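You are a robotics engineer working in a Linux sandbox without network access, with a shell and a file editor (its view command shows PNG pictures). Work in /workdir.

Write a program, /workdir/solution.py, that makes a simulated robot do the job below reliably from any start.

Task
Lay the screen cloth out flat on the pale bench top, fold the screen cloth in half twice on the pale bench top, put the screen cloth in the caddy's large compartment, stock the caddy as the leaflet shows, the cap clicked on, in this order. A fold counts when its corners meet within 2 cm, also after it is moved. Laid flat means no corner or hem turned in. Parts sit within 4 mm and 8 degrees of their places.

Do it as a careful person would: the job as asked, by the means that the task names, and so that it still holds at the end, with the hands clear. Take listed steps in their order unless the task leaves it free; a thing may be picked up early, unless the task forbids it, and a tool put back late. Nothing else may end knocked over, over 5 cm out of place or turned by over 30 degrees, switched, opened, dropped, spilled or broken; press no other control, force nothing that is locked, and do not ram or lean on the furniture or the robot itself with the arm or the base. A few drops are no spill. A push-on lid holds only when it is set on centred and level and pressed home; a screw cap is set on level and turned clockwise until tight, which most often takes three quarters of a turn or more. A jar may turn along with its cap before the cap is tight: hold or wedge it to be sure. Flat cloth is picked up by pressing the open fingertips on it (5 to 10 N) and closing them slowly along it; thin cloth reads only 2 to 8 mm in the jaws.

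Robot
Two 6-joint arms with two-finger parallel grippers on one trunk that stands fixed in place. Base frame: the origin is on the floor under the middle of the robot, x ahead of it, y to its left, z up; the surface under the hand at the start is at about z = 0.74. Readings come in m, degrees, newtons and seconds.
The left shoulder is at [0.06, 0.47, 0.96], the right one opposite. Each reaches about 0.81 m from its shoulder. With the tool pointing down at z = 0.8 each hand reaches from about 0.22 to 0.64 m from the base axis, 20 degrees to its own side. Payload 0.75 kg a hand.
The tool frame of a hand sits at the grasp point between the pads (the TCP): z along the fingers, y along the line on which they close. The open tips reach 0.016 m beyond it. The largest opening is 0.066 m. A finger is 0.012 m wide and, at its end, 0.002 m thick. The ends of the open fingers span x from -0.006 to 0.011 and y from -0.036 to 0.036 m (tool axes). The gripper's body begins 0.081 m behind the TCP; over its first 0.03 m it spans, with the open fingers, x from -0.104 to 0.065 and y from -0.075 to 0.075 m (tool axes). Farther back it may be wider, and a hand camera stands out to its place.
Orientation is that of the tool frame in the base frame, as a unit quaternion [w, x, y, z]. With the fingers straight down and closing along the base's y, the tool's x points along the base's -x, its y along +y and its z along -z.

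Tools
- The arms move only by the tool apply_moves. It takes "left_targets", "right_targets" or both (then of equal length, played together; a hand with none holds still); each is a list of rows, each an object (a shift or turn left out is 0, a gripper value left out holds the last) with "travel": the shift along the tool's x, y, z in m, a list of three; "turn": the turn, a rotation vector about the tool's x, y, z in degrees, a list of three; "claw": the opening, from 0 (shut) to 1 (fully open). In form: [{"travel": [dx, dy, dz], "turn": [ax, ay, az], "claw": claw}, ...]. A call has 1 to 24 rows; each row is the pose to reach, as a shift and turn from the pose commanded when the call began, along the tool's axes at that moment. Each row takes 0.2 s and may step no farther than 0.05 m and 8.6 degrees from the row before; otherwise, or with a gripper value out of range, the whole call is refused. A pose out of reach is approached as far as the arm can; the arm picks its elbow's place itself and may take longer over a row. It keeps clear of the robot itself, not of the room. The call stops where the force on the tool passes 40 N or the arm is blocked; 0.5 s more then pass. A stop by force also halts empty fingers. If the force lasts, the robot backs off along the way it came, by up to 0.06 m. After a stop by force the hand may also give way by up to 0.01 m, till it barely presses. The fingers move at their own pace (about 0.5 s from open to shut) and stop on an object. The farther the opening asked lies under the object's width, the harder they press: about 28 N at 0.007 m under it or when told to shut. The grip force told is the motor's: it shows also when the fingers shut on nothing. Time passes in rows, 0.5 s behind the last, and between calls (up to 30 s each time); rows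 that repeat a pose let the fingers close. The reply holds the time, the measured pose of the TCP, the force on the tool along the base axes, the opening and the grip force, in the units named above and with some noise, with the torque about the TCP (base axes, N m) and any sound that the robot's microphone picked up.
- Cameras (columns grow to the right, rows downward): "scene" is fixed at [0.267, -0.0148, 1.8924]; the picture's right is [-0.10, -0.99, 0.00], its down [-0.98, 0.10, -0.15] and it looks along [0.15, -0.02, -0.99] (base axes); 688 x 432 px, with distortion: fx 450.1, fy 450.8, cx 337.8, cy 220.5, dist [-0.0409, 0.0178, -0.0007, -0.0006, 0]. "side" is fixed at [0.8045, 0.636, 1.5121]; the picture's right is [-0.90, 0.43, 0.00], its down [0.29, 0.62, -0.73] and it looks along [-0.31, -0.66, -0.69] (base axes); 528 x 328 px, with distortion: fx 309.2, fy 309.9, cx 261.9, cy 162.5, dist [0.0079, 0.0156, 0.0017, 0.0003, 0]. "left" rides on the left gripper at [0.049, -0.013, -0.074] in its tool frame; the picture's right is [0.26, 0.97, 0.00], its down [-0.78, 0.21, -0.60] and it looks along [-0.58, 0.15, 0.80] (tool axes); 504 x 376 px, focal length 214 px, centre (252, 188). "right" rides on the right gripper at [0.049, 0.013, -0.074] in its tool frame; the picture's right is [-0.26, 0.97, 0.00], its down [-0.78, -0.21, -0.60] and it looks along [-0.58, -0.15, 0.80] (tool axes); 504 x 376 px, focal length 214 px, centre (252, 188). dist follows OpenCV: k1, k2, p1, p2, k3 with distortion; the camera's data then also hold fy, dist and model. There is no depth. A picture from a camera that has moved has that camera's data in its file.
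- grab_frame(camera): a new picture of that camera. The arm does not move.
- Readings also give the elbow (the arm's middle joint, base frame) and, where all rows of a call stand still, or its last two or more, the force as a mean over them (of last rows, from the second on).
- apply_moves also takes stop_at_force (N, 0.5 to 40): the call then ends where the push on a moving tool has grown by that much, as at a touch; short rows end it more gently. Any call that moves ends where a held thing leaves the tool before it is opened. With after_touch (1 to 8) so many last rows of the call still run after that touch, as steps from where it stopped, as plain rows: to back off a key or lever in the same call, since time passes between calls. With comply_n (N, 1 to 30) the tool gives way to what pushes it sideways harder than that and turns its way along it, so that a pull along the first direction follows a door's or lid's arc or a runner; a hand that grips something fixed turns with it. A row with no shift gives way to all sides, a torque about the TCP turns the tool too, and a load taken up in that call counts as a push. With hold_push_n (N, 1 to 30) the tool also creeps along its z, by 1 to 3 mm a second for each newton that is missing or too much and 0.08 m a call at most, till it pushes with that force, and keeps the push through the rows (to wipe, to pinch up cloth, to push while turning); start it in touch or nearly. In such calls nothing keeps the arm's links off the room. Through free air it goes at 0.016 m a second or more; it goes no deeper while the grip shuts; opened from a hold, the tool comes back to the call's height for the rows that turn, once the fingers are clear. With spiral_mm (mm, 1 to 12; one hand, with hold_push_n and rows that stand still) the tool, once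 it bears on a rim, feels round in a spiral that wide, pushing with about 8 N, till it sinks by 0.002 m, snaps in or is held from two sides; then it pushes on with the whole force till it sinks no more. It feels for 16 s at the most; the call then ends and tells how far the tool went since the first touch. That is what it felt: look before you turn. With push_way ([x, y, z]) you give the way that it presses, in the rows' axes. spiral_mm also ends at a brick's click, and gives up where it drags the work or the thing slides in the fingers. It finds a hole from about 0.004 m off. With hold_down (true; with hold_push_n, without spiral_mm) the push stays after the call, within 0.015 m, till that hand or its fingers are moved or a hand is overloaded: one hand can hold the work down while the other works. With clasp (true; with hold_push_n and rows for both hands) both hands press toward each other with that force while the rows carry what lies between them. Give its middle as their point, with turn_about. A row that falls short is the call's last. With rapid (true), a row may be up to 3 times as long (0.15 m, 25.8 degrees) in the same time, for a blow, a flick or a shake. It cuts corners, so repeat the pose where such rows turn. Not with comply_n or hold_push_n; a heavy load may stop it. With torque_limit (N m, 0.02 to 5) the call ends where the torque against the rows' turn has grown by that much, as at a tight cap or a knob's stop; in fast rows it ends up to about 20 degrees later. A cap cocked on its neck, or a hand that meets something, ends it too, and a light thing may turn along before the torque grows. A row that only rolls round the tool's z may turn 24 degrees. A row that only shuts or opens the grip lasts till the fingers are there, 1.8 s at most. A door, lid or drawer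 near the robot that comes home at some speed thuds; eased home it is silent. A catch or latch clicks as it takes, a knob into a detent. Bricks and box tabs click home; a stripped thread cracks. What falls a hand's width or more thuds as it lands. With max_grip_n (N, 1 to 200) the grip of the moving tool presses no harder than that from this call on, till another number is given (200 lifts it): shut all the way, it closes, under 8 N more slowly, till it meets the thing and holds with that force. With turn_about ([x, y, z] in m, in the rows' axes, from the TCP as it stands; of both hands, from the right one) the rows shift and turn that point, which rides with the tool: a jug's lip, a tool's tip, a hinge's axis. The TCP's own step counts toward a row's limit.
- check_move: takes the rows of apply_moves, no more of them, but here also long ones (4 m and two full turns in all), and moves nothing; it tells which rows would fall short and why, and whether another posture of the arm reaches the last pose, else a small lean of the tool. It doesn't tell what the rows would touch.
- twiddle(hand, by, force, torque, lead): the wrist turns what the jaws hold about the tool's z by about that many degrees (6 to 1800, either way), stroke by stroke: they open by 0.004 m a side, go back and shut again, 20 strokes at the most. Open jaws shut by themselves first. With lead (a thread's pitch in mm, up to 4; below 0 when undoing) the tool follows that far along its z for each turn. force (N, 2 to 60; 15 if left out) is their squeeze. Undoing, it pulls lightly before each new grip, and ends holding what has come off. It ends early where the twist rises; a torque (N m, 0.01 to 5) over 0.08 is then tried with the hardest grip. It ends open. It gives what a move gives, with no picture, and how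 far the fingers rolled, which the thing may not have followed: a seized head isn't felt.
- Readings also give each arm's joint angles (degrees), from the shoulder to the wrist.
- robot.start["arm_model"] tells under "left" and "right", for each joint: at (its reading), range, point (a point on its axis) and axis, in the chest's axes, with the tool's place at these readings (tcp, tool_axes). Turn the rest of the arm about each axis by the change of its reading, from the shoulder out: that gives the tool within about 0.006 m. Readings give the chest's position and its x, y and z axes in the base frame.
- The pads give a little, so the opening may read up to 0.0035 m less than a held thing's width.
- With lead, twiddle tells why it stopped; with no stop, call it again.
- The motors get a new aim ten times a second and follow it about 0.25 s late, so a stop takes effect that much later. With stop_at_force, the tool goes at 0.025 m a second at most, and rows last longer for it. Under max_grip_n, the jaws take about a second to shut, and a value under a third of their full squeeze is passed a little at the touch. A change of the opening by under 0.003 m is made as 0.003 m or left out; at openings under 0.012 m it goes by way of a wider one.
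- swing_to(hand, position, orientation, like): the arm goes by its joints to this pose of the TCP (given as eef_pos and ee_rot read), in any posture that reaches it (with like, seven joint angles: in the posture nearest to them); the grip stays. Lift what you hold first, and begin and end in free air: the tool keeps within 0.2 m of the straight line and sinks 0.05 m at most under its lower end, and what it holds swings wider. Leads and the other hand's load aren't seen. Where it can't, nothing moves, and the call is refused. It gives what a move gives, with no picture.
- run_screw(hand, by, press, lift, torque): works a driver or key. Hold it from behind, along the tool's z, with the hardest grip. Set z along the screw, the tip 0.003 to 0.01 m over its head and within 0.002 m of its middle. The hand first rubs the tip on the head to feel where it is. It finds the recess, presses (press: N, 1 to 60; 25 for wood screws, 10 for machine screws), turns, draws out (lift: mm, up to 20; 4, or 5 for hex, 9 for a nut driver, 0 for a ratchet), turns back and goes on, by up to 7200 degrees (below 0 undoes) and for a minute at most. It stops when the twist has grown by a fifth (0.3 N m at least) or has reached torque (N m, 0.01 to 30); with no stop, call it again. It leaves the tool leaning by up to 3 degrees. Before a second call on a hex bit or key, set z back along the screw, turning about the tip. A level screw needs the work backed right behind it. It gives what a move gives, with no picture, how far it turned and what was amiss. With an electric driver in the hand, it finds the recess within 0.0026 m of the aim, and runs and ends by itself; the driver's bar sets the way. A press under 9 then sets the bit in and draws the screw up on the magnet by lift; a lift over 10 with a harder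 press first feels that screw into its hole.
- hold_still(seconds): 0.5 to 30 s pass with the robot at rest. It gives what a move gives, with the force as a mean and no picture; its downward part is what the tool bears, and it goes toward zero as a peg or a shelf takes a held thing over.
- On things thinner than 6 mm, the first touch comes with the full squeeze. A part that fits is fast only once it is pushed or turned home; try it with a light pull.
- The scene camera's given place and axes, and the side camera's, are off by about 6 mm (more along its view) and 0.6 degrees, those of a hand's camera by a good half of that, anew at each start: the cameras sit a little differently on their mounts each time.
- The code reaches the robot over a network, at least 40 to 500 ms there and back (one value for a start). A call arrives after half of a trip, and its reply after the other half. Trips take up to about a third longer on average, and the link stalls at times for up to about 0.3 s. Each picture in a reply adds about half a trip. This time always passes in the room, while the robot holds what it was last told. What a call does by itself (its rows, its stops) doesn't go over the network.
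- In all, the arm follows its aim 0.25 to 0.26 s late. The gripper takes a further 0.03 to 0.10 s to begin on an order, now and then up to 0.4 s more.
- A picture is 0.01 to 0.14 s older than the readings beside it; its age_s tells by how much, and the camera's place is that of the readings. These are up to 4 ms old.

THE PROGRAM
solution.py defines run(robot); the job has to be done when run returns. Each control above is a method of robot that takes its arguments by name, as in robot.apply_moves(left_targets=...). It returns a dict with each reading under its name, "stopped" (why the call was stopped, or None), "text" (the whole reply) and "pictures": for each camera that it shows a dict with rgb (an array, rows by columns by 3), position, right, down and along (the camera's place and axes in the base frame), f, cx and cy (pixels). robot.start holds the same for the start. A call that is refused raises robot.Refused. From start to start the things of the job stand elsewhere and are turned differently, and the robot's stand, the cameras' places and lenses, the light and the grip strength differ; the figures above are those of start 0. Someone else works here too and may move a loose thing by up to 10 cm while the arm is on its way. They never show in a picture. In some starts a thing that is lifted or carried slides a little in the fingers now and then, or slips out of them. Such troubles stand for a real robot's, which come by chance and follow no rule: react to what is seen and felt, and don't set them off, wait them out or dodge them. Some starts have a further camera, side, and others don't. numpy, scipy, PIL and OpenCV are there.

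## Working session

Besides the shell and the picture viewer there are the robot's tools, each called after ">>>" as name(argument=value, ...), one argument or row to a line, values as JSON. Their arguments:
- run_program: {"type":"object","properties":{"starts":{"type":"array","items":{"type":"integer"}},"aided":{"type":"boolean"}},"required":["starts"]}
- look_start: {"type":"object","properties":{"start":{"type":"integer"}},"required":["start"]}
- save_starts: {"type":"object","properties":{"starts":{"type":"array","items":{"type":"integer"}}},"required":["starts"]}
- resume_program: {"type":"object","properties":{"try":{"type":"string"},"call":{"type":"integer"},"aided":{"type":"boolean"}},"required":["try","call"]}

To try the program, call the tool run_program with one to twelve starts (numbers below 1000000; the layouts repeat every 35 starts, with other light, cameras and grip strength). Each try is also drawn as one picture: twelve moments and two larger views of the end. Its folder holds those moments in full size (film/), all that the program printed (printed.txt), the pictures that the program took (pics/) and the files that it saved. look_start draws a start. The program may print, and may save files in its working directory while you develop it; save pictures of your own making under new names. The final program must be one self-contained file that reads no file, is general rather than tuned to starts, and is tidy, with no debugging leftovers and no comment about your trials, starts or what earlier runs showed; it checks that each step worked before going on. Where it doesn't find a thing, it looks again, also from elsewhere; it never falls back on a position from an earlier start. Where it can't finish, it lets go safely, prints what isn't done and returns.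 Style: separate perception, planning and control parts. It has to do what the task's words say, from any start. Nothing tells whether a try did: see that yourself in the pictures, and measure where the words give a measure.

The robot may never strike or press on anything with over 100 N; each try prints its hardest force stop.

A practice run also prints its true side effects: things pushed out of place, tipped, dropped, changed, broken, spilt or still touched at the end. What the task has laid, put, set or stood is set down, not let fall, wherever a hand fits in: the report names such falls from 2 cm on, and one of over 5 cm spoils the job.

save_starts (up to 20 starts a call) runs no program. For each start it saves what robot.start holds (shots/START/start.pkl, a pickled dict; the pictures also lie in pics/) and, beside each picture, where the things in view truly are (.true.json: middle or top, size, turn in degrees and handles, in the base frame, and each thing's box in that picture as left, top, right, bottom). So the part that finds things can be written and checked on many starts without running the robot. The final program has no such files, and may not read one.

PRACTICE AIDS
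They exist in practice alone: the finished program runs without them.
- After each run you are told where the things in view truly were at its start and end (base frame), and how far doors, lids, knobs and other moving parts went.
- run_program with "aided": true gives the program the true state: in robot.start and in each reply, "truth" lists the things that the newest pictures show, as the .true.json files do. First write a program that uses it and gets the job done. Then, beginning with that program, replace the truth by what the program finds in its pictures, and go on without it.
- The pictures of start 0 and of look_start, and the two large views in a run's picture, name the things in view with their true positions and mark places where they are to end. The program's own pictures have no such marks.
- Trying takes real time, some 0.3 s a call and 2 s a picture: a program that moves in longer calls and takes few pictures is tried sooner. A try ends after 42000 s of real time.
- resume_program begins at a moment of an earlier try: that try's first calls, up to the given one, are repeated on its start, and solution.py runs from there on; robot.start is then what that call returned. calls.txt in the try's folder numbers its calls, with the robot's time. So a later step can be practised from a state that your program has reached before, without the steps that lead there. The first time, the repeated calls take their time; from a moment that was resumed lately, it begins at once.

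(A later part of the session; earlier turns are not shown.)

```bash
cd /workdir/dev; cat > b3.py <<'E'
import glob,re,sys
out=[]
for d in sorted(glob.glob('/workdir/runs/115_*')):
    L=open(d+'/log.txt').read().split('\n')
    for i,l in enumerate(L):
        if 'STEP fold it in half again' in l:
            j=max(k for k in range(i) if 'STEP fold it in half True' in L[k])
            n=int(l[1:].split()[0]); n1=int(L[j][1:].split()[0]); ok='True' in l
            w=[re.search(r"\), (0\.\d+), \[|, (0\.\d+), \[",x)[0].strip('), [') for x in L[j:i] if '] pinched' in x]; h=[x.split('hold')[1] for x in L[j:i] if '] hold' in x]
            print(d[-3:],n,'+' if ok else '-',[x.split('LAYERS')[1].split('top')[0] for x in L[:i] if 'LAYERS' in x][-1],w,h[-2:],'\n        F1',[x.split('LAYERS')[1].split('max')[0] for x in L[:j] if 'LAYERS' in x][-1],[x.split('FLATZ')[1] for x in L[:j] if 'FLATZ' in x][-1])
            if not ok: out+=[glob.glob(d+'/c%03d_*.pkl'%k)[0].split('runs/')[1] for k in (n,)]
open('/tmp/list','w').write(' '.join(out))
E
python3 b3.py; rm -f ../view/a.png; H=0.13 python3 z.py 4 $(cat /tmp/list)
```

```text
182 671 +  u [139 145 142 144] v [63 61 59 57] z [ 2  2  4 24] max 23  ['0.0045'] [' [0.0045]', ' [0.0045, 0.0045]'] 
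        F1  u [136 134 132 131] v [ 152  153 -138 -140] z [ 2  1  1 21]   [1.0, 1.0, 9.0, 7.0] bar -85
182 1282 -  u [125 131 162 145] v [71 63 42 50] z [ 5  1  8 13] max 47  ['0.0045'] [' [0.0045]', ' [0.0045, 0.0038]'] 
        F1  u [133 119 130 131] v [ 150  143 -144 -141] z [17 13  5 11]   [3.0, 1.0, 1.0, 6.0] bar -86
182 1524 +  u [139 143 149 140] v [65 58 61 58] z [ 2  8 10 18] max 17  ['0.0045'] [' [0.0045]', ' [0.0045, 0.0038]'] 
        F1  u [139 137 137 137] v [ 154  149 -146 -138] z [ 7  1  3 10]   [1.0, 5.0, 1.0, 5.0] bar -92
183 299 +  u [146 151 150 144] v [59 52 62 62] z [ 1  5  4 10] max 13  ['0.0032'] [' [0.0032]', ' [0.0032, 0.004]'] 
        F1  u [138 136 138 140] v [ 151  148 -147 -144] z [2 1 1 6]   [1.0, 9.0, 7.0, 1.0] bar -80
184 416 +  u [138 146 147 143] v [66 64 61 69] z [ 3  5 13 11] max 14  ['0.0048'] [' [0.0048]', ' [0.0048, 0.0048]'] 
        F1  u [140 139 126 140] v [ 146  147 -146 -146] z [ 3  1 13 11]   [1.0, 4.0, 2.0, 1.0] bar -86
185 657 +  u [150 155 157 141] v [65 60 62 71] z [1 4 9 7] max 19  ['0.0044'] [' [0.0044]', ' [0.0044, 0.0046]'] 
        F1  u [144 143 143 145] v [ 149  148 -148 -142] z [7 1 6 6]   [6.0, 7.0, 1.0, 2.0] bar -85
186 936 -  u [126 150 151 148] v [84 71 60 50] z [ 1  5  3 11] max 42  ['0.0042'] [' [0.0038]', ' [0.0038, 0.0062]'] 
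        F1  u [137 141 135 140] v [ 142  149 -144 -146] z [15  1  1  3]   [12.0, 5.0, 8.0, 1.0] bar -89
186 1856 +  u [146 149 149 140] v [60 58 60 72] z [ 1  2  8 11] max 19  ['0.0032'] [' [0.0032]', ' [0.0032, 0.0048]'] 
        F1  u [143 142 141 143] v [ 143  148 -143 -146] z [7 6 5 9]   [5.0, 1.0, 1.0, 3.0] bar -82
186 2208 -  u [144 165 141 137] v [60 43 77 74] z [1 1 3 8] max 43  ['0.0034'] [' [0.0034]', ' [0.0034, 0.0038]'] 
        F1  u [143 141 137 137] v [ 142  145 -149 -148] z [8 7 4 9]   [4.0, 1.0, 1.0, 8.0] bar -88
187 444 +  u [152 157 159 148] v [56 52 57 61] z [ 2  1  3 12] max 17  ['0.0051'] [' [0.005]', ' [0.005, 0.0064]'] 
        F1  u [139 134 139 136] v [ 146  144 -150 -147] z [11  9  1 12]   [5.0, 1.0, 5.0, 3.0] bar -89
187 1246 +  u [143 151 153 148] v [67 62 58 65] z [ 3  1 10 12] max 15  ['0.005', '0.0054'] [' [0.0046]', ' [0.0046, 0.0042]'] 
        F1  u [139 138 133 137] v [ 145  146 -148 -147] z [ 7  5  9 13]   [1.0, 1.0, 1.0, 8.0] bar -81
187 1855 -  u [155 159 143 131] v [48 41 75 73] z [ 2 10  2 18] max 44  ['0.005'] [' [0.0046]', ' [0.0046, 0.004]'] 
        F1  u [136 140 135 130] v [ 145  146 -151 -146] z [14  1  3 17]   [10.0, 9.0, 2.0, 12.0] bar -83
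187 2113 +  u [145 152 150 147] v [59 55 58 66] z [1 2 6 8] max 14  ['0.0051'] [' [0.0048]', ' [0.0048, 0.0042]'] 
        F1  u [137 136 125 135] v [ 136  139 -150 -150] z [15  8  6  5]   [8.0, 1.0, 5.0, 1.0] bar -84
188 845 +  u [138 143 145 140] v [73 69 71 67] z [2 2 4 6] max 8  ['0.005'] [' [0.005]', ' [0.005, 0.0042]'] 
        F1  u [143 143 142 140] v [ 155  153 -144 -139] z [3 2 1 3]   [1.0, 1.0, 4.0, 1.0] bar -77
189 783 +  u [146 151 151 148] v [67 61 63 68] z [1 1 5 9] max 11  ['0.0029'] [' [0.0029]', ' [0.0029, 0.0036]'] 
        F1  u [144 140 140 143] v [ 143  145 -149 -149] z [5 5 1 4]   [1.0, 1.0, 5.0, 1.0] bar -89
189 1077 +  u [148 151 151 152] v [57 64 65 67] z [ 1  1  9 11] max 15  ['0.0067', '0.0048'] [' [0.0048]', ' [0.0048, 0.0043]'] 
        F1  u [116 137 144 146] v [ 153  149 -145 -142] z [8 4 5 6]   [4.0, 4.0, 1.0, 5.0] bar -79
190 469 -  u [126 163 191 138] v [ 63 -50 -45  65] z [1 1 1 9] max 126  ['0.0028', '0.0045'] [' [0.0045]', ' [0.0042, 0.0042]'] 
        F1  u [141 143 134 134] v [ 146  147 -148 -147] z [ 3  1  1 11]   [1.0, 3.0, 4.0, 7.0] bar -89
190 941 -  u [145 155 156 137] v [64 52 60 69] z [ 1  8 12  9] max 25  ['0.0042', '0.0053'] [' [0.0053]', ' [0.0053, 0.0087]'] 
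        F1  u [130 131 137 140] v [ 157  152 -144 -139] z [9 1 4 7]   [2.0, 6.0, 3.0, 5.0] bar -89
190 1680 +  u [141 144 146 140] v [64 64 65 66] z [ 2  4  7 12] max 10  ['0.0031'] [' [0.0028]', ' [0.0028, 0.0045]'] 
        F1  u [142 142 139 143] v [ 151  150 -143 -140] z [3 1 2 6]   [1.0, 5.0, 15.0, 1.0] bar -87
191 1289 +  u [138 155 140 145] v [62 52 61 68] z [ 1  1 12 18] max 26  ['0.005'] [' [0.005]', ' [0.005, 0.0043]'] 
        F1  u [138 140 131 139] v [ 145  146 -142 -147] z [ 5  2 10 15]   [3.0, 1.0, 1.0, 6.0] bar -74
191 1837 -  u [142 172 139 138] v [60 15 70 60] z [ 1  1  8 22] max 65  ['0.0036'] [' [0.0036]', ' [0.0032, 0.0043]'] 
        F1  u [142 139 142 136] v [ 148  146 -146 -141] z [12  9  7 19]   [4.0, 1.0, 1.0, 18.0] bar -75
191 2052 -  u [146 148 189 143] v [ 47 -76 -48  52] z [10  1  1 10] max 128  ['0.0032', '0.005'] [' [0.0047]', ' [0.0047, 0.0043]'] 
        F1  u [140 142 140 141] v [ 150  148 -150 -146] z [3 2 3 6]   [1.0, 1.0, 1.0, 3.0] bar -78
193 352 -  u [146 166 133 128] v [72 55 84 86] z [ 6  3  5 12] max 50  ['0.0034'] [' [0.0034]', ' [0.0034, 0.0044]'] 
        F1  u [146 144 142 145] v [ 147  149 -146 -147] z [1 1 1 6]   [1.0, 1.0, 8.0, 1.0] bar -91
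193 634 +  u [147 152 151 138] v [70 66 67 75] z [ 5  5  7 17] max 21  ['0.0037'] [' [0.0034]', ' [0.0034, 0.0071]'] 
        F1  u [147 144 145 145] v [ 140  146 -148 -144] z [ 6  7  1 13]   [1.0, 1.0, 7.0, 6.0] bar -89
193 1286 +  u [142 151 151 142] v [63 58 66 65] z [1 3 1 4] max 12  ['0.0027'] [' [0.0027]', ' [0.0027, 0.0048]'] 
        F1  u [143 142 145 147] v [ 150  150 -147 -142] z [3 1 1 2]   [1.0, 6.0, 9.0, 1.0] bar -91
193 1544 -  u [140 156 125 123] v [61 58 81 85] z [14 14 17 19] max 43  ['0.0041', '0.0058'] [' [0.0058]', ' [0.0058, 0.0044]'] 
        F1  u [146 144 141 146] v [ 141  148 -145 -145] z [ 2  1  9 12]   [1.0, 1.0, 1.0, 7.0] bar -92
193 1981 -  u [147 163 118 128] v [59 54 70 86] z [4 7 9 4] max 48  ['0.0048'] [' [0.0048]', ' [0.0044, 0.0044]'] 
        F1  u [144 141 129 146] v [ 144  148 -132 -149] z [1 1 6 1]   [1.0, 4.0, 1.0, 1.0] bar -85
```

View /workdir/view/a.png

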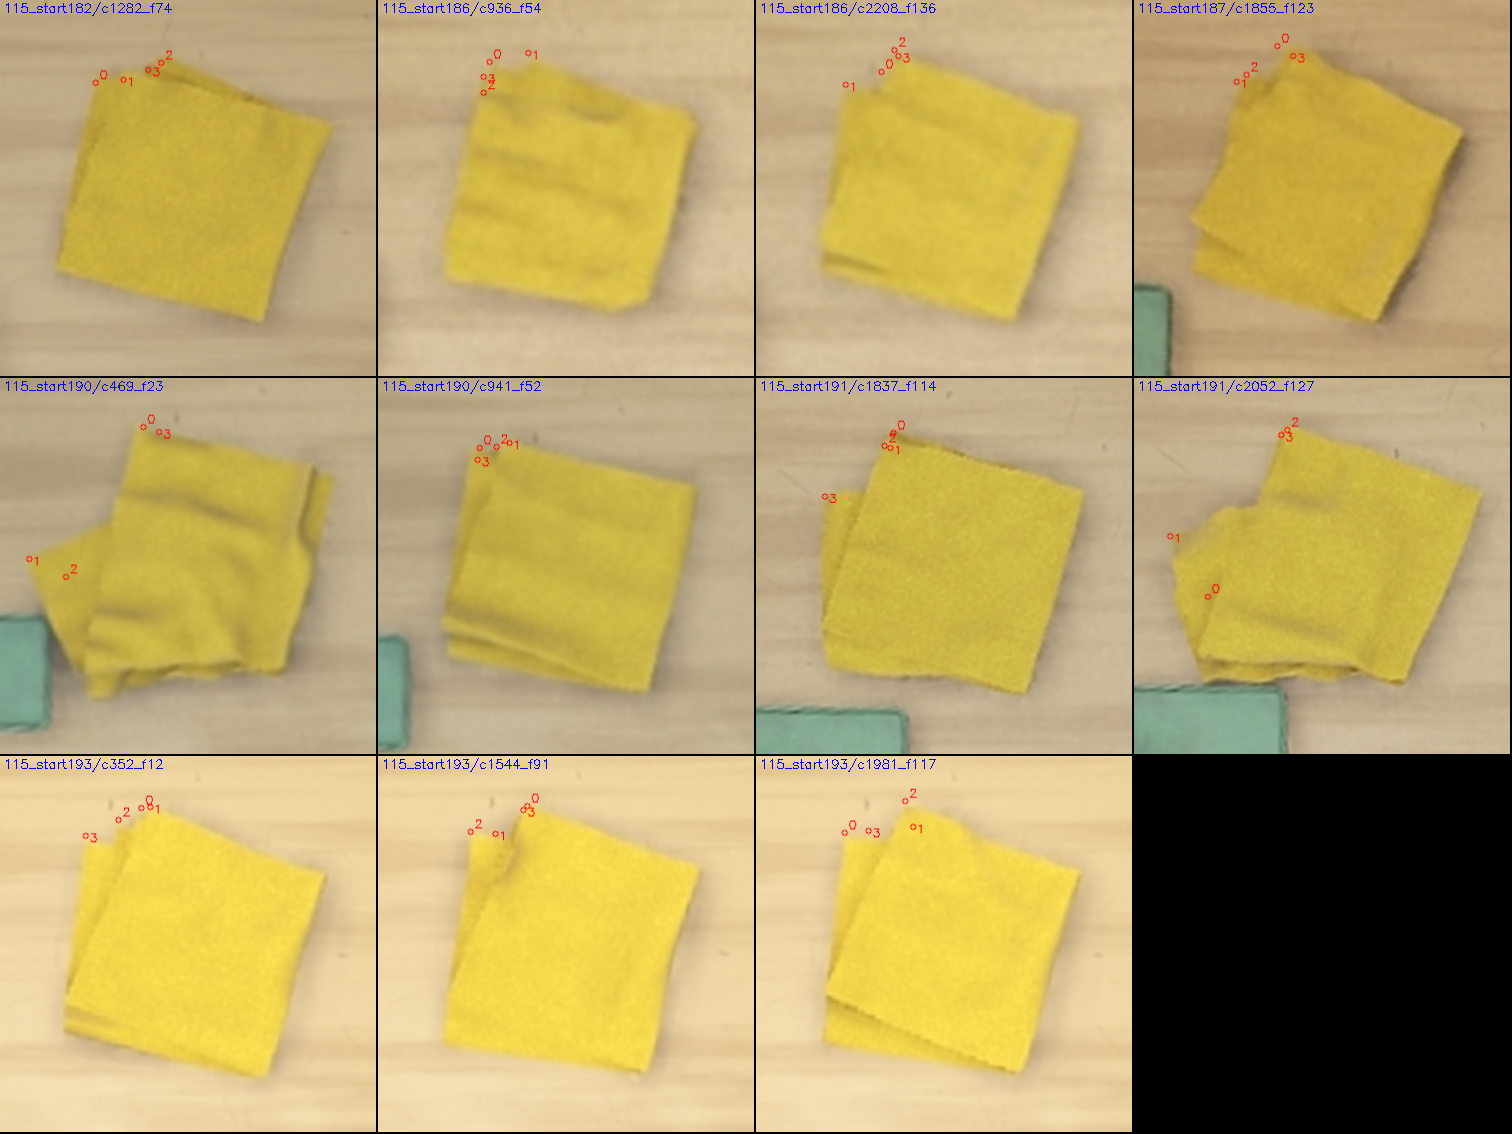

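```bash
cd /workdir/dev; cat > b4.py <<'E'
import glob,re,sys,numpy as np,cv2
from PIL import Image
R=[]
for d in sorted(glob.glob('/workdir/runs/115_*')):
    L=open(d+'/log.txt').read().split('\n'); F=sorted((int(f.split('/')[-1][1:].split('_')[0]),f) for f in glob.glob(d+'/s*_ridge_r.jpg'))
    for i,l in enumerate(L):
        if 'STEP fold it in half again' in l:
            n=int(l[1:].split()[0]); x=[x for x in L[:i] if 'LAYERS' in x][-1]
            u,v=[np.array(list(map(int,t.split()))) for t in re.findall(r'[uv] \[(.*?)\]',x)]
            R.append((v[2:].mean()-v[:2].mean(),u[2:].mean()-u[:2].mean(),d[-3:],n,[f for k,f in F if k<n][-1]))
R.sort()
if __name__=='__main__':
  ims=[]
  for r in R:
    im=cv2.resize(np.array(Image.open(r[4])),None,fx=.62,fy=.62,interpolation=cv2.INTER_AREA); cv2.putText(im,'dv%.0f du%.0f %s %d'%r[:4],(3,14),0,.5,(0,0,255),1); ims.append(im)
  while len(ims)%5: ims.append(0*im)
  Image.fromarray(np.vstack([np.hstack(ims[i:i+5]) for i in range(0,len(ims),5)])).save('/workdir/view/a.png')
E
rm -f ../view/a.png; python3 b4.py
```

```text
(no output)
```

View /workdir/view/a.png

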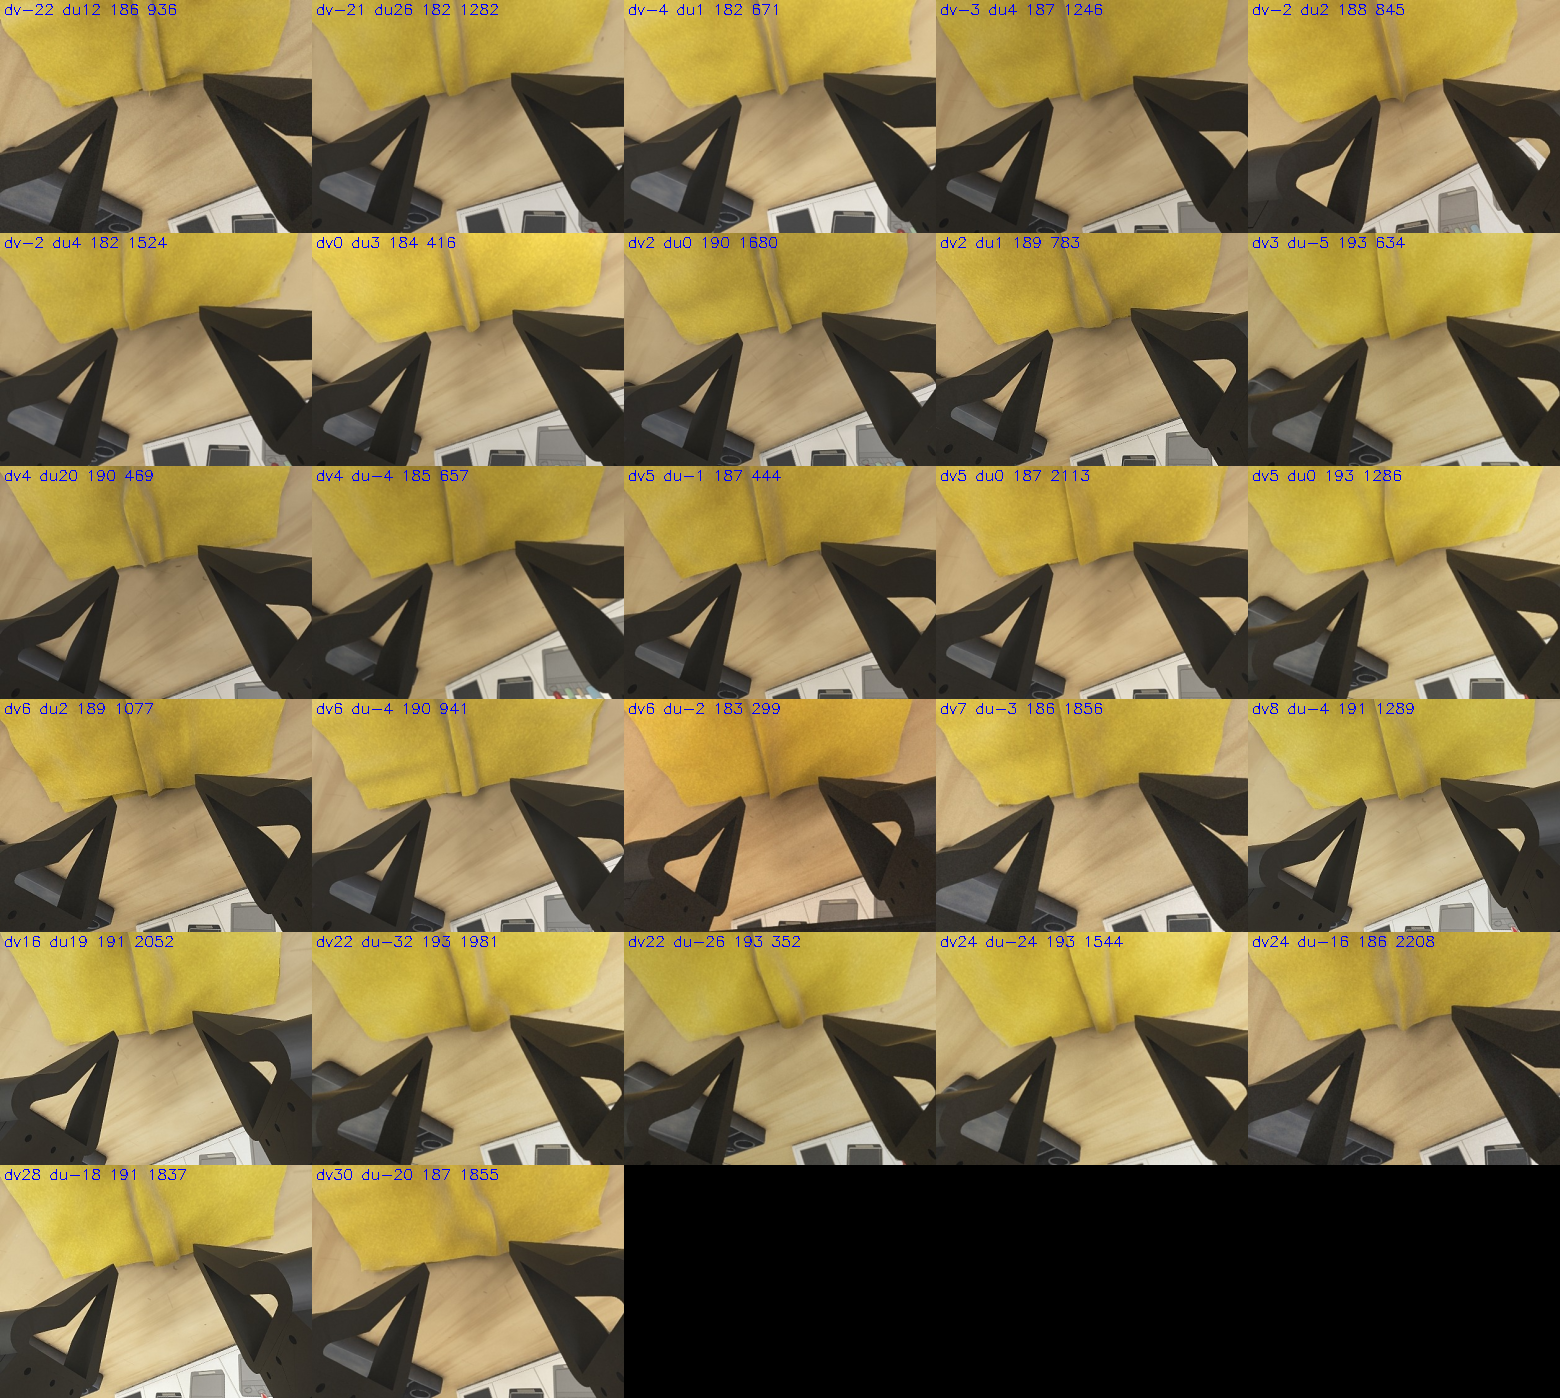

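```bash
cd /workdir/dev; cat > e51.py <<'E'
from ed import sub
sub('src/20_percept_base.py',('''def log_colours(rgb, sigma):''','''def unclipped(rgb):
    """Where a picture is too bright for its red or green but is not white, give them what they have on the bench top."""
    red, green, blue = np.moveaxis(rgb, -1, 0)
    full = np.clip((blur(rgb, 0.8) - 244) / 7, 0, 1)
    green = green + full[..., 1] * (1 - full[..., 2]) * np.maximum(1.38 * blue - green, 0)
    red = red + full[..., 0] * (1 - full[..., 2]) * np.maximum(1.14 * green - red, 0)
    return np.dstack([red, green, blue]) if (full[..., 0] - full[..., 2]).mean() > 0.25 else rgb


def log_colours(rgb, sigma):'''))
sub('src/50_control.py',('''        view = View({**pictures[-1], "rgb": np.mean([picture["rgb"] for picture in pictures], axis=0, dtype=np.float32)})
''','''        rgb = np.mean([picture["rgb"] for picture in pictures], axis=0, dtype=np.float32)
        view = View({**pictures[-1], "rgb": unclipped(rgb)})
'''))
E
python3 e51.py; python3 build.py dbg.py; cat > b5.py <<'E'
from off import *
import cv2
np.set_printoptions(precision=2)
d='/workdir/runs/115_start192'
rgb=np.mean([np.array(Image.open('%s/pics/%03d_scene.png'%(d,k)).convert('RGB')) for k in (5,6,7)],0,dtype=np.float32)
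sc=S.View({**json.load(open(d+'/pics/005_scene.json')),'rgb':rgb})
V={s:[hand(d,n,s) for n in numbers(d,s)[:8]] for s in S.SIDES}
for v in V['left']: print(S.wood_colour(v),S.wood_mask(v).mean())
_r=S.GrainMap.register
def r(self,*a):
    f=_r(self,*a); print(f and round(f.match,2),end=' '); return f
S.GrainMap.register=r
E={s:S.ArmErrors(s) for s in S.SIDES}; print('\nmisfit',S.calibrate(sc,V,E))
b=S.Bench(sc); print({p.name:(1000*s.middle).round() for p,s in b.loose.items()})
ims=[]
for n in numbers(d,'left'):
    v=hand(d,n,'left',E['left']); F=S.find_parts(v,b.floor_at,S.PARTS,b.loose,0.33); print(n,{p.name:((1000*s.middle).round().tolist(),round(float(s.score),2),round(S.crispness(v,s,2),2)) for p,s in F.items()})
    ims.append(np.clip(v.rgb*0.65,0,255).astype(np.uint8))
Image.fromarray(np.vstack([np.hstack(ims[:3]),np.hstack(ims[3:6])])).save('/workdir/view/a.png')
E
rm -f ../view/a.png; python3 b5.py
```

```text
[0.13 0.32 5.64] 0.345971588990206
[0.13 0.32 5.57] 0.42928381458966564
[0.13 0.32 5.56] 0.4023292384329618
[0.13 0.32 5.65] 0.42891442924687606
[0.13 0.32 5.64] 0.5063587048294496
[0.13 0.32 5.68] 0.4146561550151976
[0.13 0.32 5.71] 0.45419621749408984
[0.13 0.32 5.71] 0.3364889395474502
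0.51 0.83 0.83 0.55 0.84 0.84 0.84 0.84 0.86 0.88 0.86 0.84 0.83 0.88 0.92 0.93 0.92 0.93 0.9 0.9 0.91 0.9 0.89 0.87 0.91 0.91 0.83 0.93 0.83 0.84 0.86 0.88 0.86 0.84 0.83 0.87 0.92 0.91 0.89 0.87 0.91 0.91 0.83 0.93 
misfit 2.6252084850227932
{'dusting brush': array([326., 231., 800.]), 'screen cleaner': array([487.,  52., 799.]), 'pump cap': array([273., 297., 756.]), 'swab tube': array([361.,  54., 785.]), 'air bulb': array([429., 305., 801.])}
9 {'pump cap': ([506.0, 44.0, 756.0], 0.95, 0.71), 'dusting brush': ([328.0, 233.0, 800.0], 0.67, 0.74), 'swab tube': ([360.0, 49.0, 785.0], 0.49, 0.71), 'air bulb': ([430.0, 301.0, 801.0], 0.83, 0.84)}
12 {'screen cleaner': ([487.0, 48.0, 799.0], 0.33, 0.59), 'swab tube': ([360.0, 50.0, 785.0], 0.62, 0.69)}
14 {'pump cap': ([465.0, 56.0, 753.0], 0.69, 0.49)}
17 {'screen cleaner': ([485.0, 47.0, 799.0], 0.43, 0.53), 'dusting brush': ([327.0, 233.0, 800.0], 0.6, 0.74), 'air bulb': ([428.0, 303.0, 801.0], 0.82, 0.75)}
21 {'pump cap': ([485.0, 14.0, 756.0], 0.84, 0.67), 'dusting brush': ([326.0, 233.0, 800.0], 0.56, 0.71), 'air bulb': ([429.0, 302.0, 801.0], 0.86, 0.75)}
23 {'dusting brush': ([327.0, 233.0, 800.0], 0.65, 0.74), 'swab tube': ([373.0, -23.0, 753.0], 0.79, 0.56), 'air bulb': ([429.0, 301.0, 801.0], 0.83, 0.81)}
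26 {'pump cap': ([501.0, 57.0, 756.0], 0.85, 0.67), 'swab tube': ([360.0, 49.0, 785.0], 0.44, 0.68)}
30 {'dusting brush': ([328.0, 234.0, 800.0], 0.6, 0.74), 'swab tube': ([360.0, 50.0, 785.0], 0.28, 0.71)}
57 {'pump cap': ([503.0, 38.0, 756.0], 0.96, 0.73), 'dusting brush': ([328.0, 233.0, 800.0], 0.68, 0.74), 'swab tube': ([360.0, 49.0, 785.0], 0.49, 0.71), 'air bulb': ([430.0, 302.0, 801.0], 0.83, 0.82)}
59 {'pump cap': ([490.0, 40.0, 753.0], 0.81, 0.76), 'swab tube': ([338.0, 5.0, 753.0], 0.7, 0.58)}
62 {}
64 {'pump cap': ([272.0, 277.0, 753.0], 0.4, 0.39), 'air bulb': ([429.0, 302.0, 801.0], 0.79, 0.78)}
68 {'screen cleaner': ([494.0, -3.0, 758.0], 0.4, 0.49), 'pump cap': ([269.0, 290.0, 756.0], 0.38, 0.74), 'dusting brush': ([254.0, 284.0, 750.0], 0.35, 0.43), 'air bulb': ([429.0, 302.0, 801.0], 0.64, 0.78)}
71 {'dusting brush': ([327.0, 233.0, 800.0], 0.65, 0.74), 'air bulb': ([429.0, 301.0, 801.0], 0.84, 0.83)}
73 {'pump cap': ([497.0, 52.0, 756.0], 0.85, 0.69), 'dusting brush': ([327.0, 234.0, 800.0], 0.52, 0.69), 'swab tube': ([360.0, 49.0, 785.0], 0.7, 0.7)}
77 {'screen cleaner': ([507.0, 38.0, 758.0], 0.71, 0.43), 'dusting brush': ([327.0, 234.0, 800.0], 0.6, 0.75), 'swab tube': ([360.0, 51.0, 785.0], 0.26, 0.72), 'air bulb': ([429.0, 302.0, 801.0], 0.83, 0.77)}
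```

View /workdir/view/a.png

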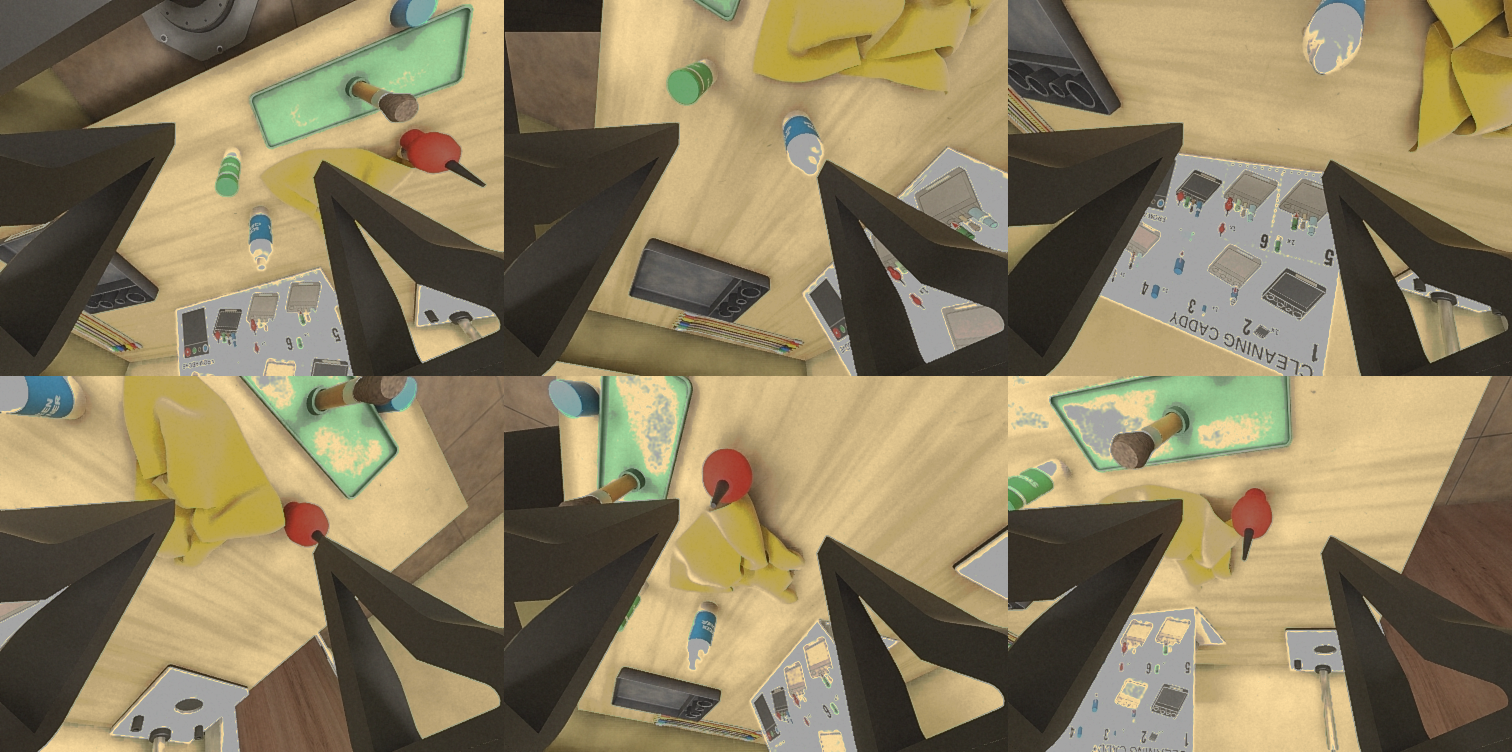

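```bash
cd /workdir/dev; cat a23.py | head -30; for s in 187 191; do grep -n "MISHAP fold it in half again\|F2 plan\|STEP fold it in half True\|DID fp\|REGRIP" ../runs/115_start$s/log.txt | cut -c1-150 | head -34; done; grep -n "def plan_bar_lay" -A22 ../src/33_plan_cloth.py;  grep -n "def plan_slide" -A24 ../src/33_plan_cloth.py; grep -n "def plan_fold_pull" -B32 -A14 ../src/33_plan_cloth.py
```

```text
from fake import *
import lib,time,glob,pickle,re,sys
lib.log=lambda *a:None; lib.mm=lambda a:np.round(1000*np.asarray(a,float)).astype(int).tolist()
def loadc(f):
    d=pickle.load(open(f,'rb')); b=fake_bench(0,0); b.corner=d['corner']; b.tray=replace(TRAY,middle=d['tray'][0],yaw=d['tray'][1]); b.caddy=replace(CADDY,middle=d['caddy'][0],yaw=d['caddy'][1])
    b.loose={BRUSH:resting(BRUSH,b.tray.middle,BENCH_Z+LINING)}; b.cloth=Outline(d['outline'])
    v=d['view']; V=View.__new__(View); V.rgb=v['rgb']; V.pose=Pose(v['place'],v['axes']); V.focal=v['focal']; V.centre=v['centre']; V.distortion=v['dist']; V.cache={}; V.hidden=v['hidden']; V.joints=None
    return b,V,d
def files(run): return sorted(glob.glob('/workdir/runs/%s_start*/c*.pkl'%run),key=lambda f:(int(re.search(r'start(\d+)',f)[1]),int(re.search(r'/c(\d+)',f)[1])))
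if __name__=='__main__':
  for f in files('041')[::2]:
    b,V,d=loadc(f); t=time.time(); g=plan_deep_hold(ERR,b,d['held'].reshape(-1,2),0); H=whole_hems(b.cloth,d['held'].reshape(-1,2))
    if b.cloth.share<0.68 and not g: continue
    out='%s:%s %.2f hems %s'%(re.search(r'start(\d+)',f)[1],f.split('_')[-1][:-4],b.cloth.share,[round(float(c),1) for c,_ in H[:4]])
    if g:
        paths,key=raising_bar(ERR,b,g); start,tw=bar_between(g); ways=TOWARDS if (b.cloth.middle-start[:2])@direction(start[3]+90)>0 else AWAY
        key[4]=0.265; P=plan_bar_lay(ERR,b,key,tw,0.22,ways,sheet_shape(0.265,0.22,0.115),[(0,0.067),(0,0.058),(-0.035,0.008),(-0.035,0.002)])
        out+=' %s %s'%('near' if ways is TOWARDS else 'far',P and (P[1],[(lib.mm(P[0][s][-1].tip[:2]),round(float(P[0][s][-1].axes[2,1]),2)) for s in SIDES]))
    t1=time.time()-t; t=time.time(); F=b.cloth.frame()
    if b.cloth.share>0.68: out+=' pulls %s'%[bool(plan_pull(ERR,b,c)) for c in (F[::2],F[1::2])]
    print(out,'%.1f %.1f'%(t1,time.time()-t))
  b,V,d=loadc(glob.glob('/workdir/runs/041_start1/c*_f2.pkl')[0]); c=d['truth']['swab tube']['centre']; p=V.project(np.array([c[0],c[1],0.83])).round().astype(int)
  T=tints(V)[p[1]-7:p[1]+8:2,p[0]-7:p[0]+8:2]; np.set_printoptions(precision=2,suppress=True,linewidth=200); print(V.rgb[p[1],p[0]]); print(T[3:5,2:6].reshape(-1,3).T); print(TUBE)
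204:[419 t957] STEP fold it in half True [147.9, 301.6] lee 99.0
210:[420 t960] F2 plan [396.2, -18.3] -32 [30, -7] [[361.0, -88.2], [471.0, -121.8]] -107
352:[676 t1559] STEP fold it in half True [150.7, 299.5] lee 99.0
358:[677 t1562] F2 plan [393.1, -17.9] -32 [30, -7] [[361.0, -88.2], [471.0, -121.8]] -107
368:[698 t1604] DID fp
375:[703 t1613] F2 plan [378.7, -9.6] -32 [30, -7] [[361.0, -88.2], [471.0, -121.8]] -107
384:[722 t1655] DID fp
390:[727 t1663] F2 plan [366.2, -5.5] -32 [25, -12] [[361.0, -88.2], [471.0, -121.8]] -107
398:[745 t1703] DID fp
401:[750 t1711] MISHAP fold it in half again the hands have no way to do that with the cloth
405:[753 t1715] MISHAP fold it in half again the hands have no way to do that with the cloth
409:[756 t1719] MISHAP fold it in half again the hands have no way to do that with the cloth
413:[759 t1722] MISHAP fold it in half again the hands have no way to do that with the cloth
557:[1021 t2330] STEP fold it in half True [151.5, 300.2] lee 99.0
563:[1022 t2334] F2 plan [392.6, -16.9] -32 [30, -7] [[361.0, -88.2], [471.0, -121.8]] -107
573:[1043 t2377] DID fp
576:[1048 t2386] MISHAP fold it in half again the hands have no way to do that with the cloth
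580:[1051 t2390] MISHAP fold it in half again the hands have no way to do that with the cloth
584:[1054 t2394] MISHAP fold it in half again the hands have no way to do that with the cloth
588:[1057 t2397] MISHAP fold it in half again the hands have no way to do that with the cloth
669:[1195 t2709] STEP fold it in half True [150.7, 300.0] lee 99.0
675:[1196 t2712] F2 plan [394.2, -16.8] -31 [30, -7] [[361.0, -88.2], [471.0, -121.8]] -107
685:[1217 t2755] DID fp
692:[1222 t2764] F2 plan [378.8, -6.8] -33 [30, -7] [[361.0, -88.2], [471.0, -121.8]] -107
1027:[1831 t4156] STEP fold it in half True [149.9, 299.2] lee 99.0
1033:[1832 t4159] F2 plan [393.9, -17.8] -32 [30, -7] [[361.0, -88.2], [471.0, -121.8]] -107
1172:[2089 t4778] STEP fold it in half True [151.5, 297.5] lee 99.0
1178:[2090 t4781] F2 plan [395.4, -21.4] -32 [30, -7] [[361.0, -88.2], [471.0, -121.8]] -107
146:[317 t750] STEP fold it in half True [148.9, 301.5] lee 99.0
151:[318 t755] F2 plan [393.9, -48.4] -24 [30, -7] [[373.7, -79.5], [487.3, -97.5]] -99
159:[336 t800] DID fp
162:[341 t808] MISHAP fold it in half again the first fold has been upset
630:[1266 t3231] STEP fold it in half True [149.5, 297.3] lee 99.0
635:[1267 t3235] F2 plan [396.0, -51.0] -24 [30, -7] [[373.7, -79.5], [487.3, -97.5]] -99
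754:[1482 t3801] STEP fold it in half True [149.4, 297.3] lee 99.0
759:[1483 t3806] F2 plan [395.7, -50.4] -24 [30, -7] [[373.7, -79.5], [487.3, -97.5]] -99
768:[1503 t3852] DID fp
774:[1509 t3863] F2 plan [377.7, -42.6] -28 [30, -7] [[373.7, -79.5], [487.3, -97.5]] -99
779:[1522 t3898] REGRIP 0.0029
785:[1537 t3933] DID fp
788:[1542 t3941] MISHAP fold it in half again the hands have no way to do that with the cloth
792:[1545 t3947] MISHAP fold it in half again the hands have no way to do that with the cloth
796:[1548 t3951] MISHAP fold it in half again the hands have no way to do that with the cloth
800:[1551 t3956] MISHAP fold it in half again the hands have no way to do that with the cloth
937:[1814 t4640] STEP fold it in half True [150.3, 296.9] lee 99.0
942:[1815 t4645] F2 plan [395.1, -49.3] -24 [30, -7] [[373.7, -79.5], [487.3, -97.5]] -99
1041:[2003 t5132] STEP fold it in half True [151.1, 299.0] lee 99.0
1046:[2004 t5137] F2 plan [395.9, -52.1] -24 [30, -7] [[373.7, -79.5], [487.3, -97.5]] -99
1055:[2024 t5192] DID fp
1061:[2029 t5200] F2 plan [379.3, -41.3] -26 [25, -12] [[363.0, -84.2], [473.0, -117.8]] -107
74:def plan_bar_lay(errors, bench, key, twists, trail, tilts=(0, 0)):
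75-    """Paths that take a cloth that hangs from two hands down to the bench, and their heading; None if there are none."""
76-    best = np.inf, None
77-    for cost, end, way in trail.sites(bench, SIDES, key[4])[:30]:
78-        keys = trail.keys(end, way, wrap(way, 180) - 90, key[4])
79-        over = np.r_[keys[0, :2], max(keys[0, 2], min(key[2], keys[0, 2] + 0.03)), keys[0, 3:]]
80-        last = bar_paths(errors, keys[[-1, -1]], twists, tilts) if cost < best[0] else None
81-        cost += sum((path[-1].axes[2, 1] / 0.08) ** 2 for path in last.values()) if last else np.inf
82-        if cost < best[0] and paths_clear(paths := bar_paths(errors, [key, over, *keys], twists, tilts), bench.solids()):
83-            best = cost, (paths, way)
84-            log('site', mm(end), way, 'cost %.1f' % cost)  #D
85-    return best[1]
86-
87-
88-def whole_hems(cloth, last_held):
89-    """The ends of the stretches of outline that look like whole hems, with what speaks against each; best first."""
90-    if cloth.share > 0.7:
91-        frame = cloth.frame()
92-        hems = [(frame[[k - 1, k]], 0.0) for k in range(4)]
93-    else:
94-        hems = [(cloth.points[list(tips)], 1 + sum(tip_doubt(cloth, tip) for tip in tips))
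95-                for tips in itertools.combinations(cloth.tips()[:8], 2)]
96-    rated = []
225:def plan_slide(errors, bench):
226-    """How to draw a flat cloth by its leading hem to where it has more room; or None."""
227-    frame, options = bench.cloth.frame(), []
228-    room = lambda shift: min(room_at(bench, bench.cloth.points + shift).min(), 0.015)
229-    for k, turn, way in itertools.product(range(4), (-45, 0, 45), (0.015, 0.03, 0.045)):
230-        corners = frame[[k - 1, k]]
231-        ahead = direction(heading(corners.mean(0) - bench.cloth.middle) + turn)
232-        if room(way * ahead) > room(0) + 0.005:
233-            options.append(((0.015 - room(way * ahead)) / 0.002 + abs(turn) / 45 + way / 0.03,
234-                            corners, unit(bench.cloth.middle - corners), np.array([(way + 0.008) * ahead] * 2)))
235-    return plan_draw(errors, bench, options)
236-
237-
238-def sheet_shape(gap, hang, ahead=0.035):
239-    """The outline of a cloth that trails behind a bar: a triangle behind a long bar, else a rectangle."""
240-    half = gap / 2 + 0.012
241-    back = 0.03 if gap > 0.33 else half
242-    return [(ahead, half), (-hang, back), (-hang, -back), (ahead, -half)]
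243-
244-
245-def on_floor(bench, spot):
246-    """The spot, raised if it lies in the caddy or on the tray."""
247-    return replace(spot, floor=BENCH_Z + 2 * LINING * (bench.floor_at(spot.place) > BENCH_Z))
248-
249-
149-    for (cost, *ends), order in itertools.product(sorted(options, key=lambda option: option[0]), (1, -1)):
150-        ways = [presses_at(errors[side], bench, *end) if cost < best[0] else [] for side, *end in zip(SIDES[::order], *ends)]
151-        for pair in itertools.product(*ways):
152-            total, presses = cost + pair[0].cost + pair[1].cost, dict(zip(SIDES[::order], pair))
153-            if total < best[0] and both_fit(errors, presses):
154-                best = total, (ends[0], presses, dict(zip(SIDES[::order], ends[2])))
155-    return best[1]
156-
157-
158-def slack_lines(cloth):
159-    """Lines across the cloth that are too short, each with its lack. A pull along the weave cannot do harm,
160-    but a diagonal must not be drawn longer than the weave allows, or it rises in a ridge."""
161-    frame, weave = cloth.frame(), cloth.weave()
162-    spans = length(weave[:, :, 1] - weave[:, :, 0])
163-    diagonal = length(np.minimum(spans.max(1), CLOTH_SIDE - 0.002))
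164-    lines = [(ends, CLOTH_SIDE - span) for ends, span in zip(weave.reshape(-1, 2, 2), spans.flat) if span < CLOTH_SIDE - 0.009]
165-    return lines + [(ends, min(lack, 0.06)) for ends in (frame[::2], frame[1::2]) if (lack := diagonal - length(ends[1] - ends[0])) > 0.006]
166-
167-
168-def plan_pull(errors, bench, in_vain):
169-    """How to pull the cloth taut along a slack line, unless such a line has been pulled in vain; or None."""
170-    options = []
171-    for (ends, lack), share in itertools.product(slack_lines(bench.cloth), (0.5, 0.3, 0.7, 0.1, 0.9)):
172-        inward = unit(ends[::-1] - ends)
173-        shifts = -inward * (lack * np.array([[share], [1 - share]]) + 0.01)
174-        cramped = ((np.maximum(0.02 - room_at(bench, ends + shifts), 0) / 0.015) ** 2).sum()
175-        if all(abs(inward[0] @ unit(other[1] - other[0])) < 0.9 for other in in_vain):
176-            options.append((cramped + abs(share - 0.5) - lack / 0.008, ends, inward, shifts))
177-    log('slack', [(mm(e.mean(0)), round(float(heading(e[1] - e[0]))), round(1000 * l)) for e, l in slack_lines(bench.cloth)])  #D
178-    return plan_draw(errors, bench, options)
179-
180-
181:def plan_fold_pull(errors, bench):
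182-    """How to pull the doubled cloth taut along its fold; None if it is taut or there is no way."""
183-    ways = heading(bench.fold_faces) + np.array([-45, 45])
184-    ends = np.array([bench.cloth.corner_towards(direction(way))[0] for way in ways])
185-    lack = CLOTH_SIDE - length(ends[1] - ends[0])
186-    return plan_draw(errors, bench, [(0, ends, -direction(ways).T, unit(ends - ends[::-1]) * (lack / 2 + 0.008))] if lack > 0.008 else [])
187-
188-
189-def pinning(grip, pin, outward, opening, lift):
190-    """The pose in which one fingertip is on the cloth at pin, and the other so far outwards and so high above it."""
191-    dip = np.degrees(np.arcsin(lift / opening))
192-    return replace(grip, place=pin + opening / 2 * outward).dipping(heading(-outward), dip).above(lift / 2)
193-
194-
195-def plan_stroke(errors, bench, corner, inset, arch):
```

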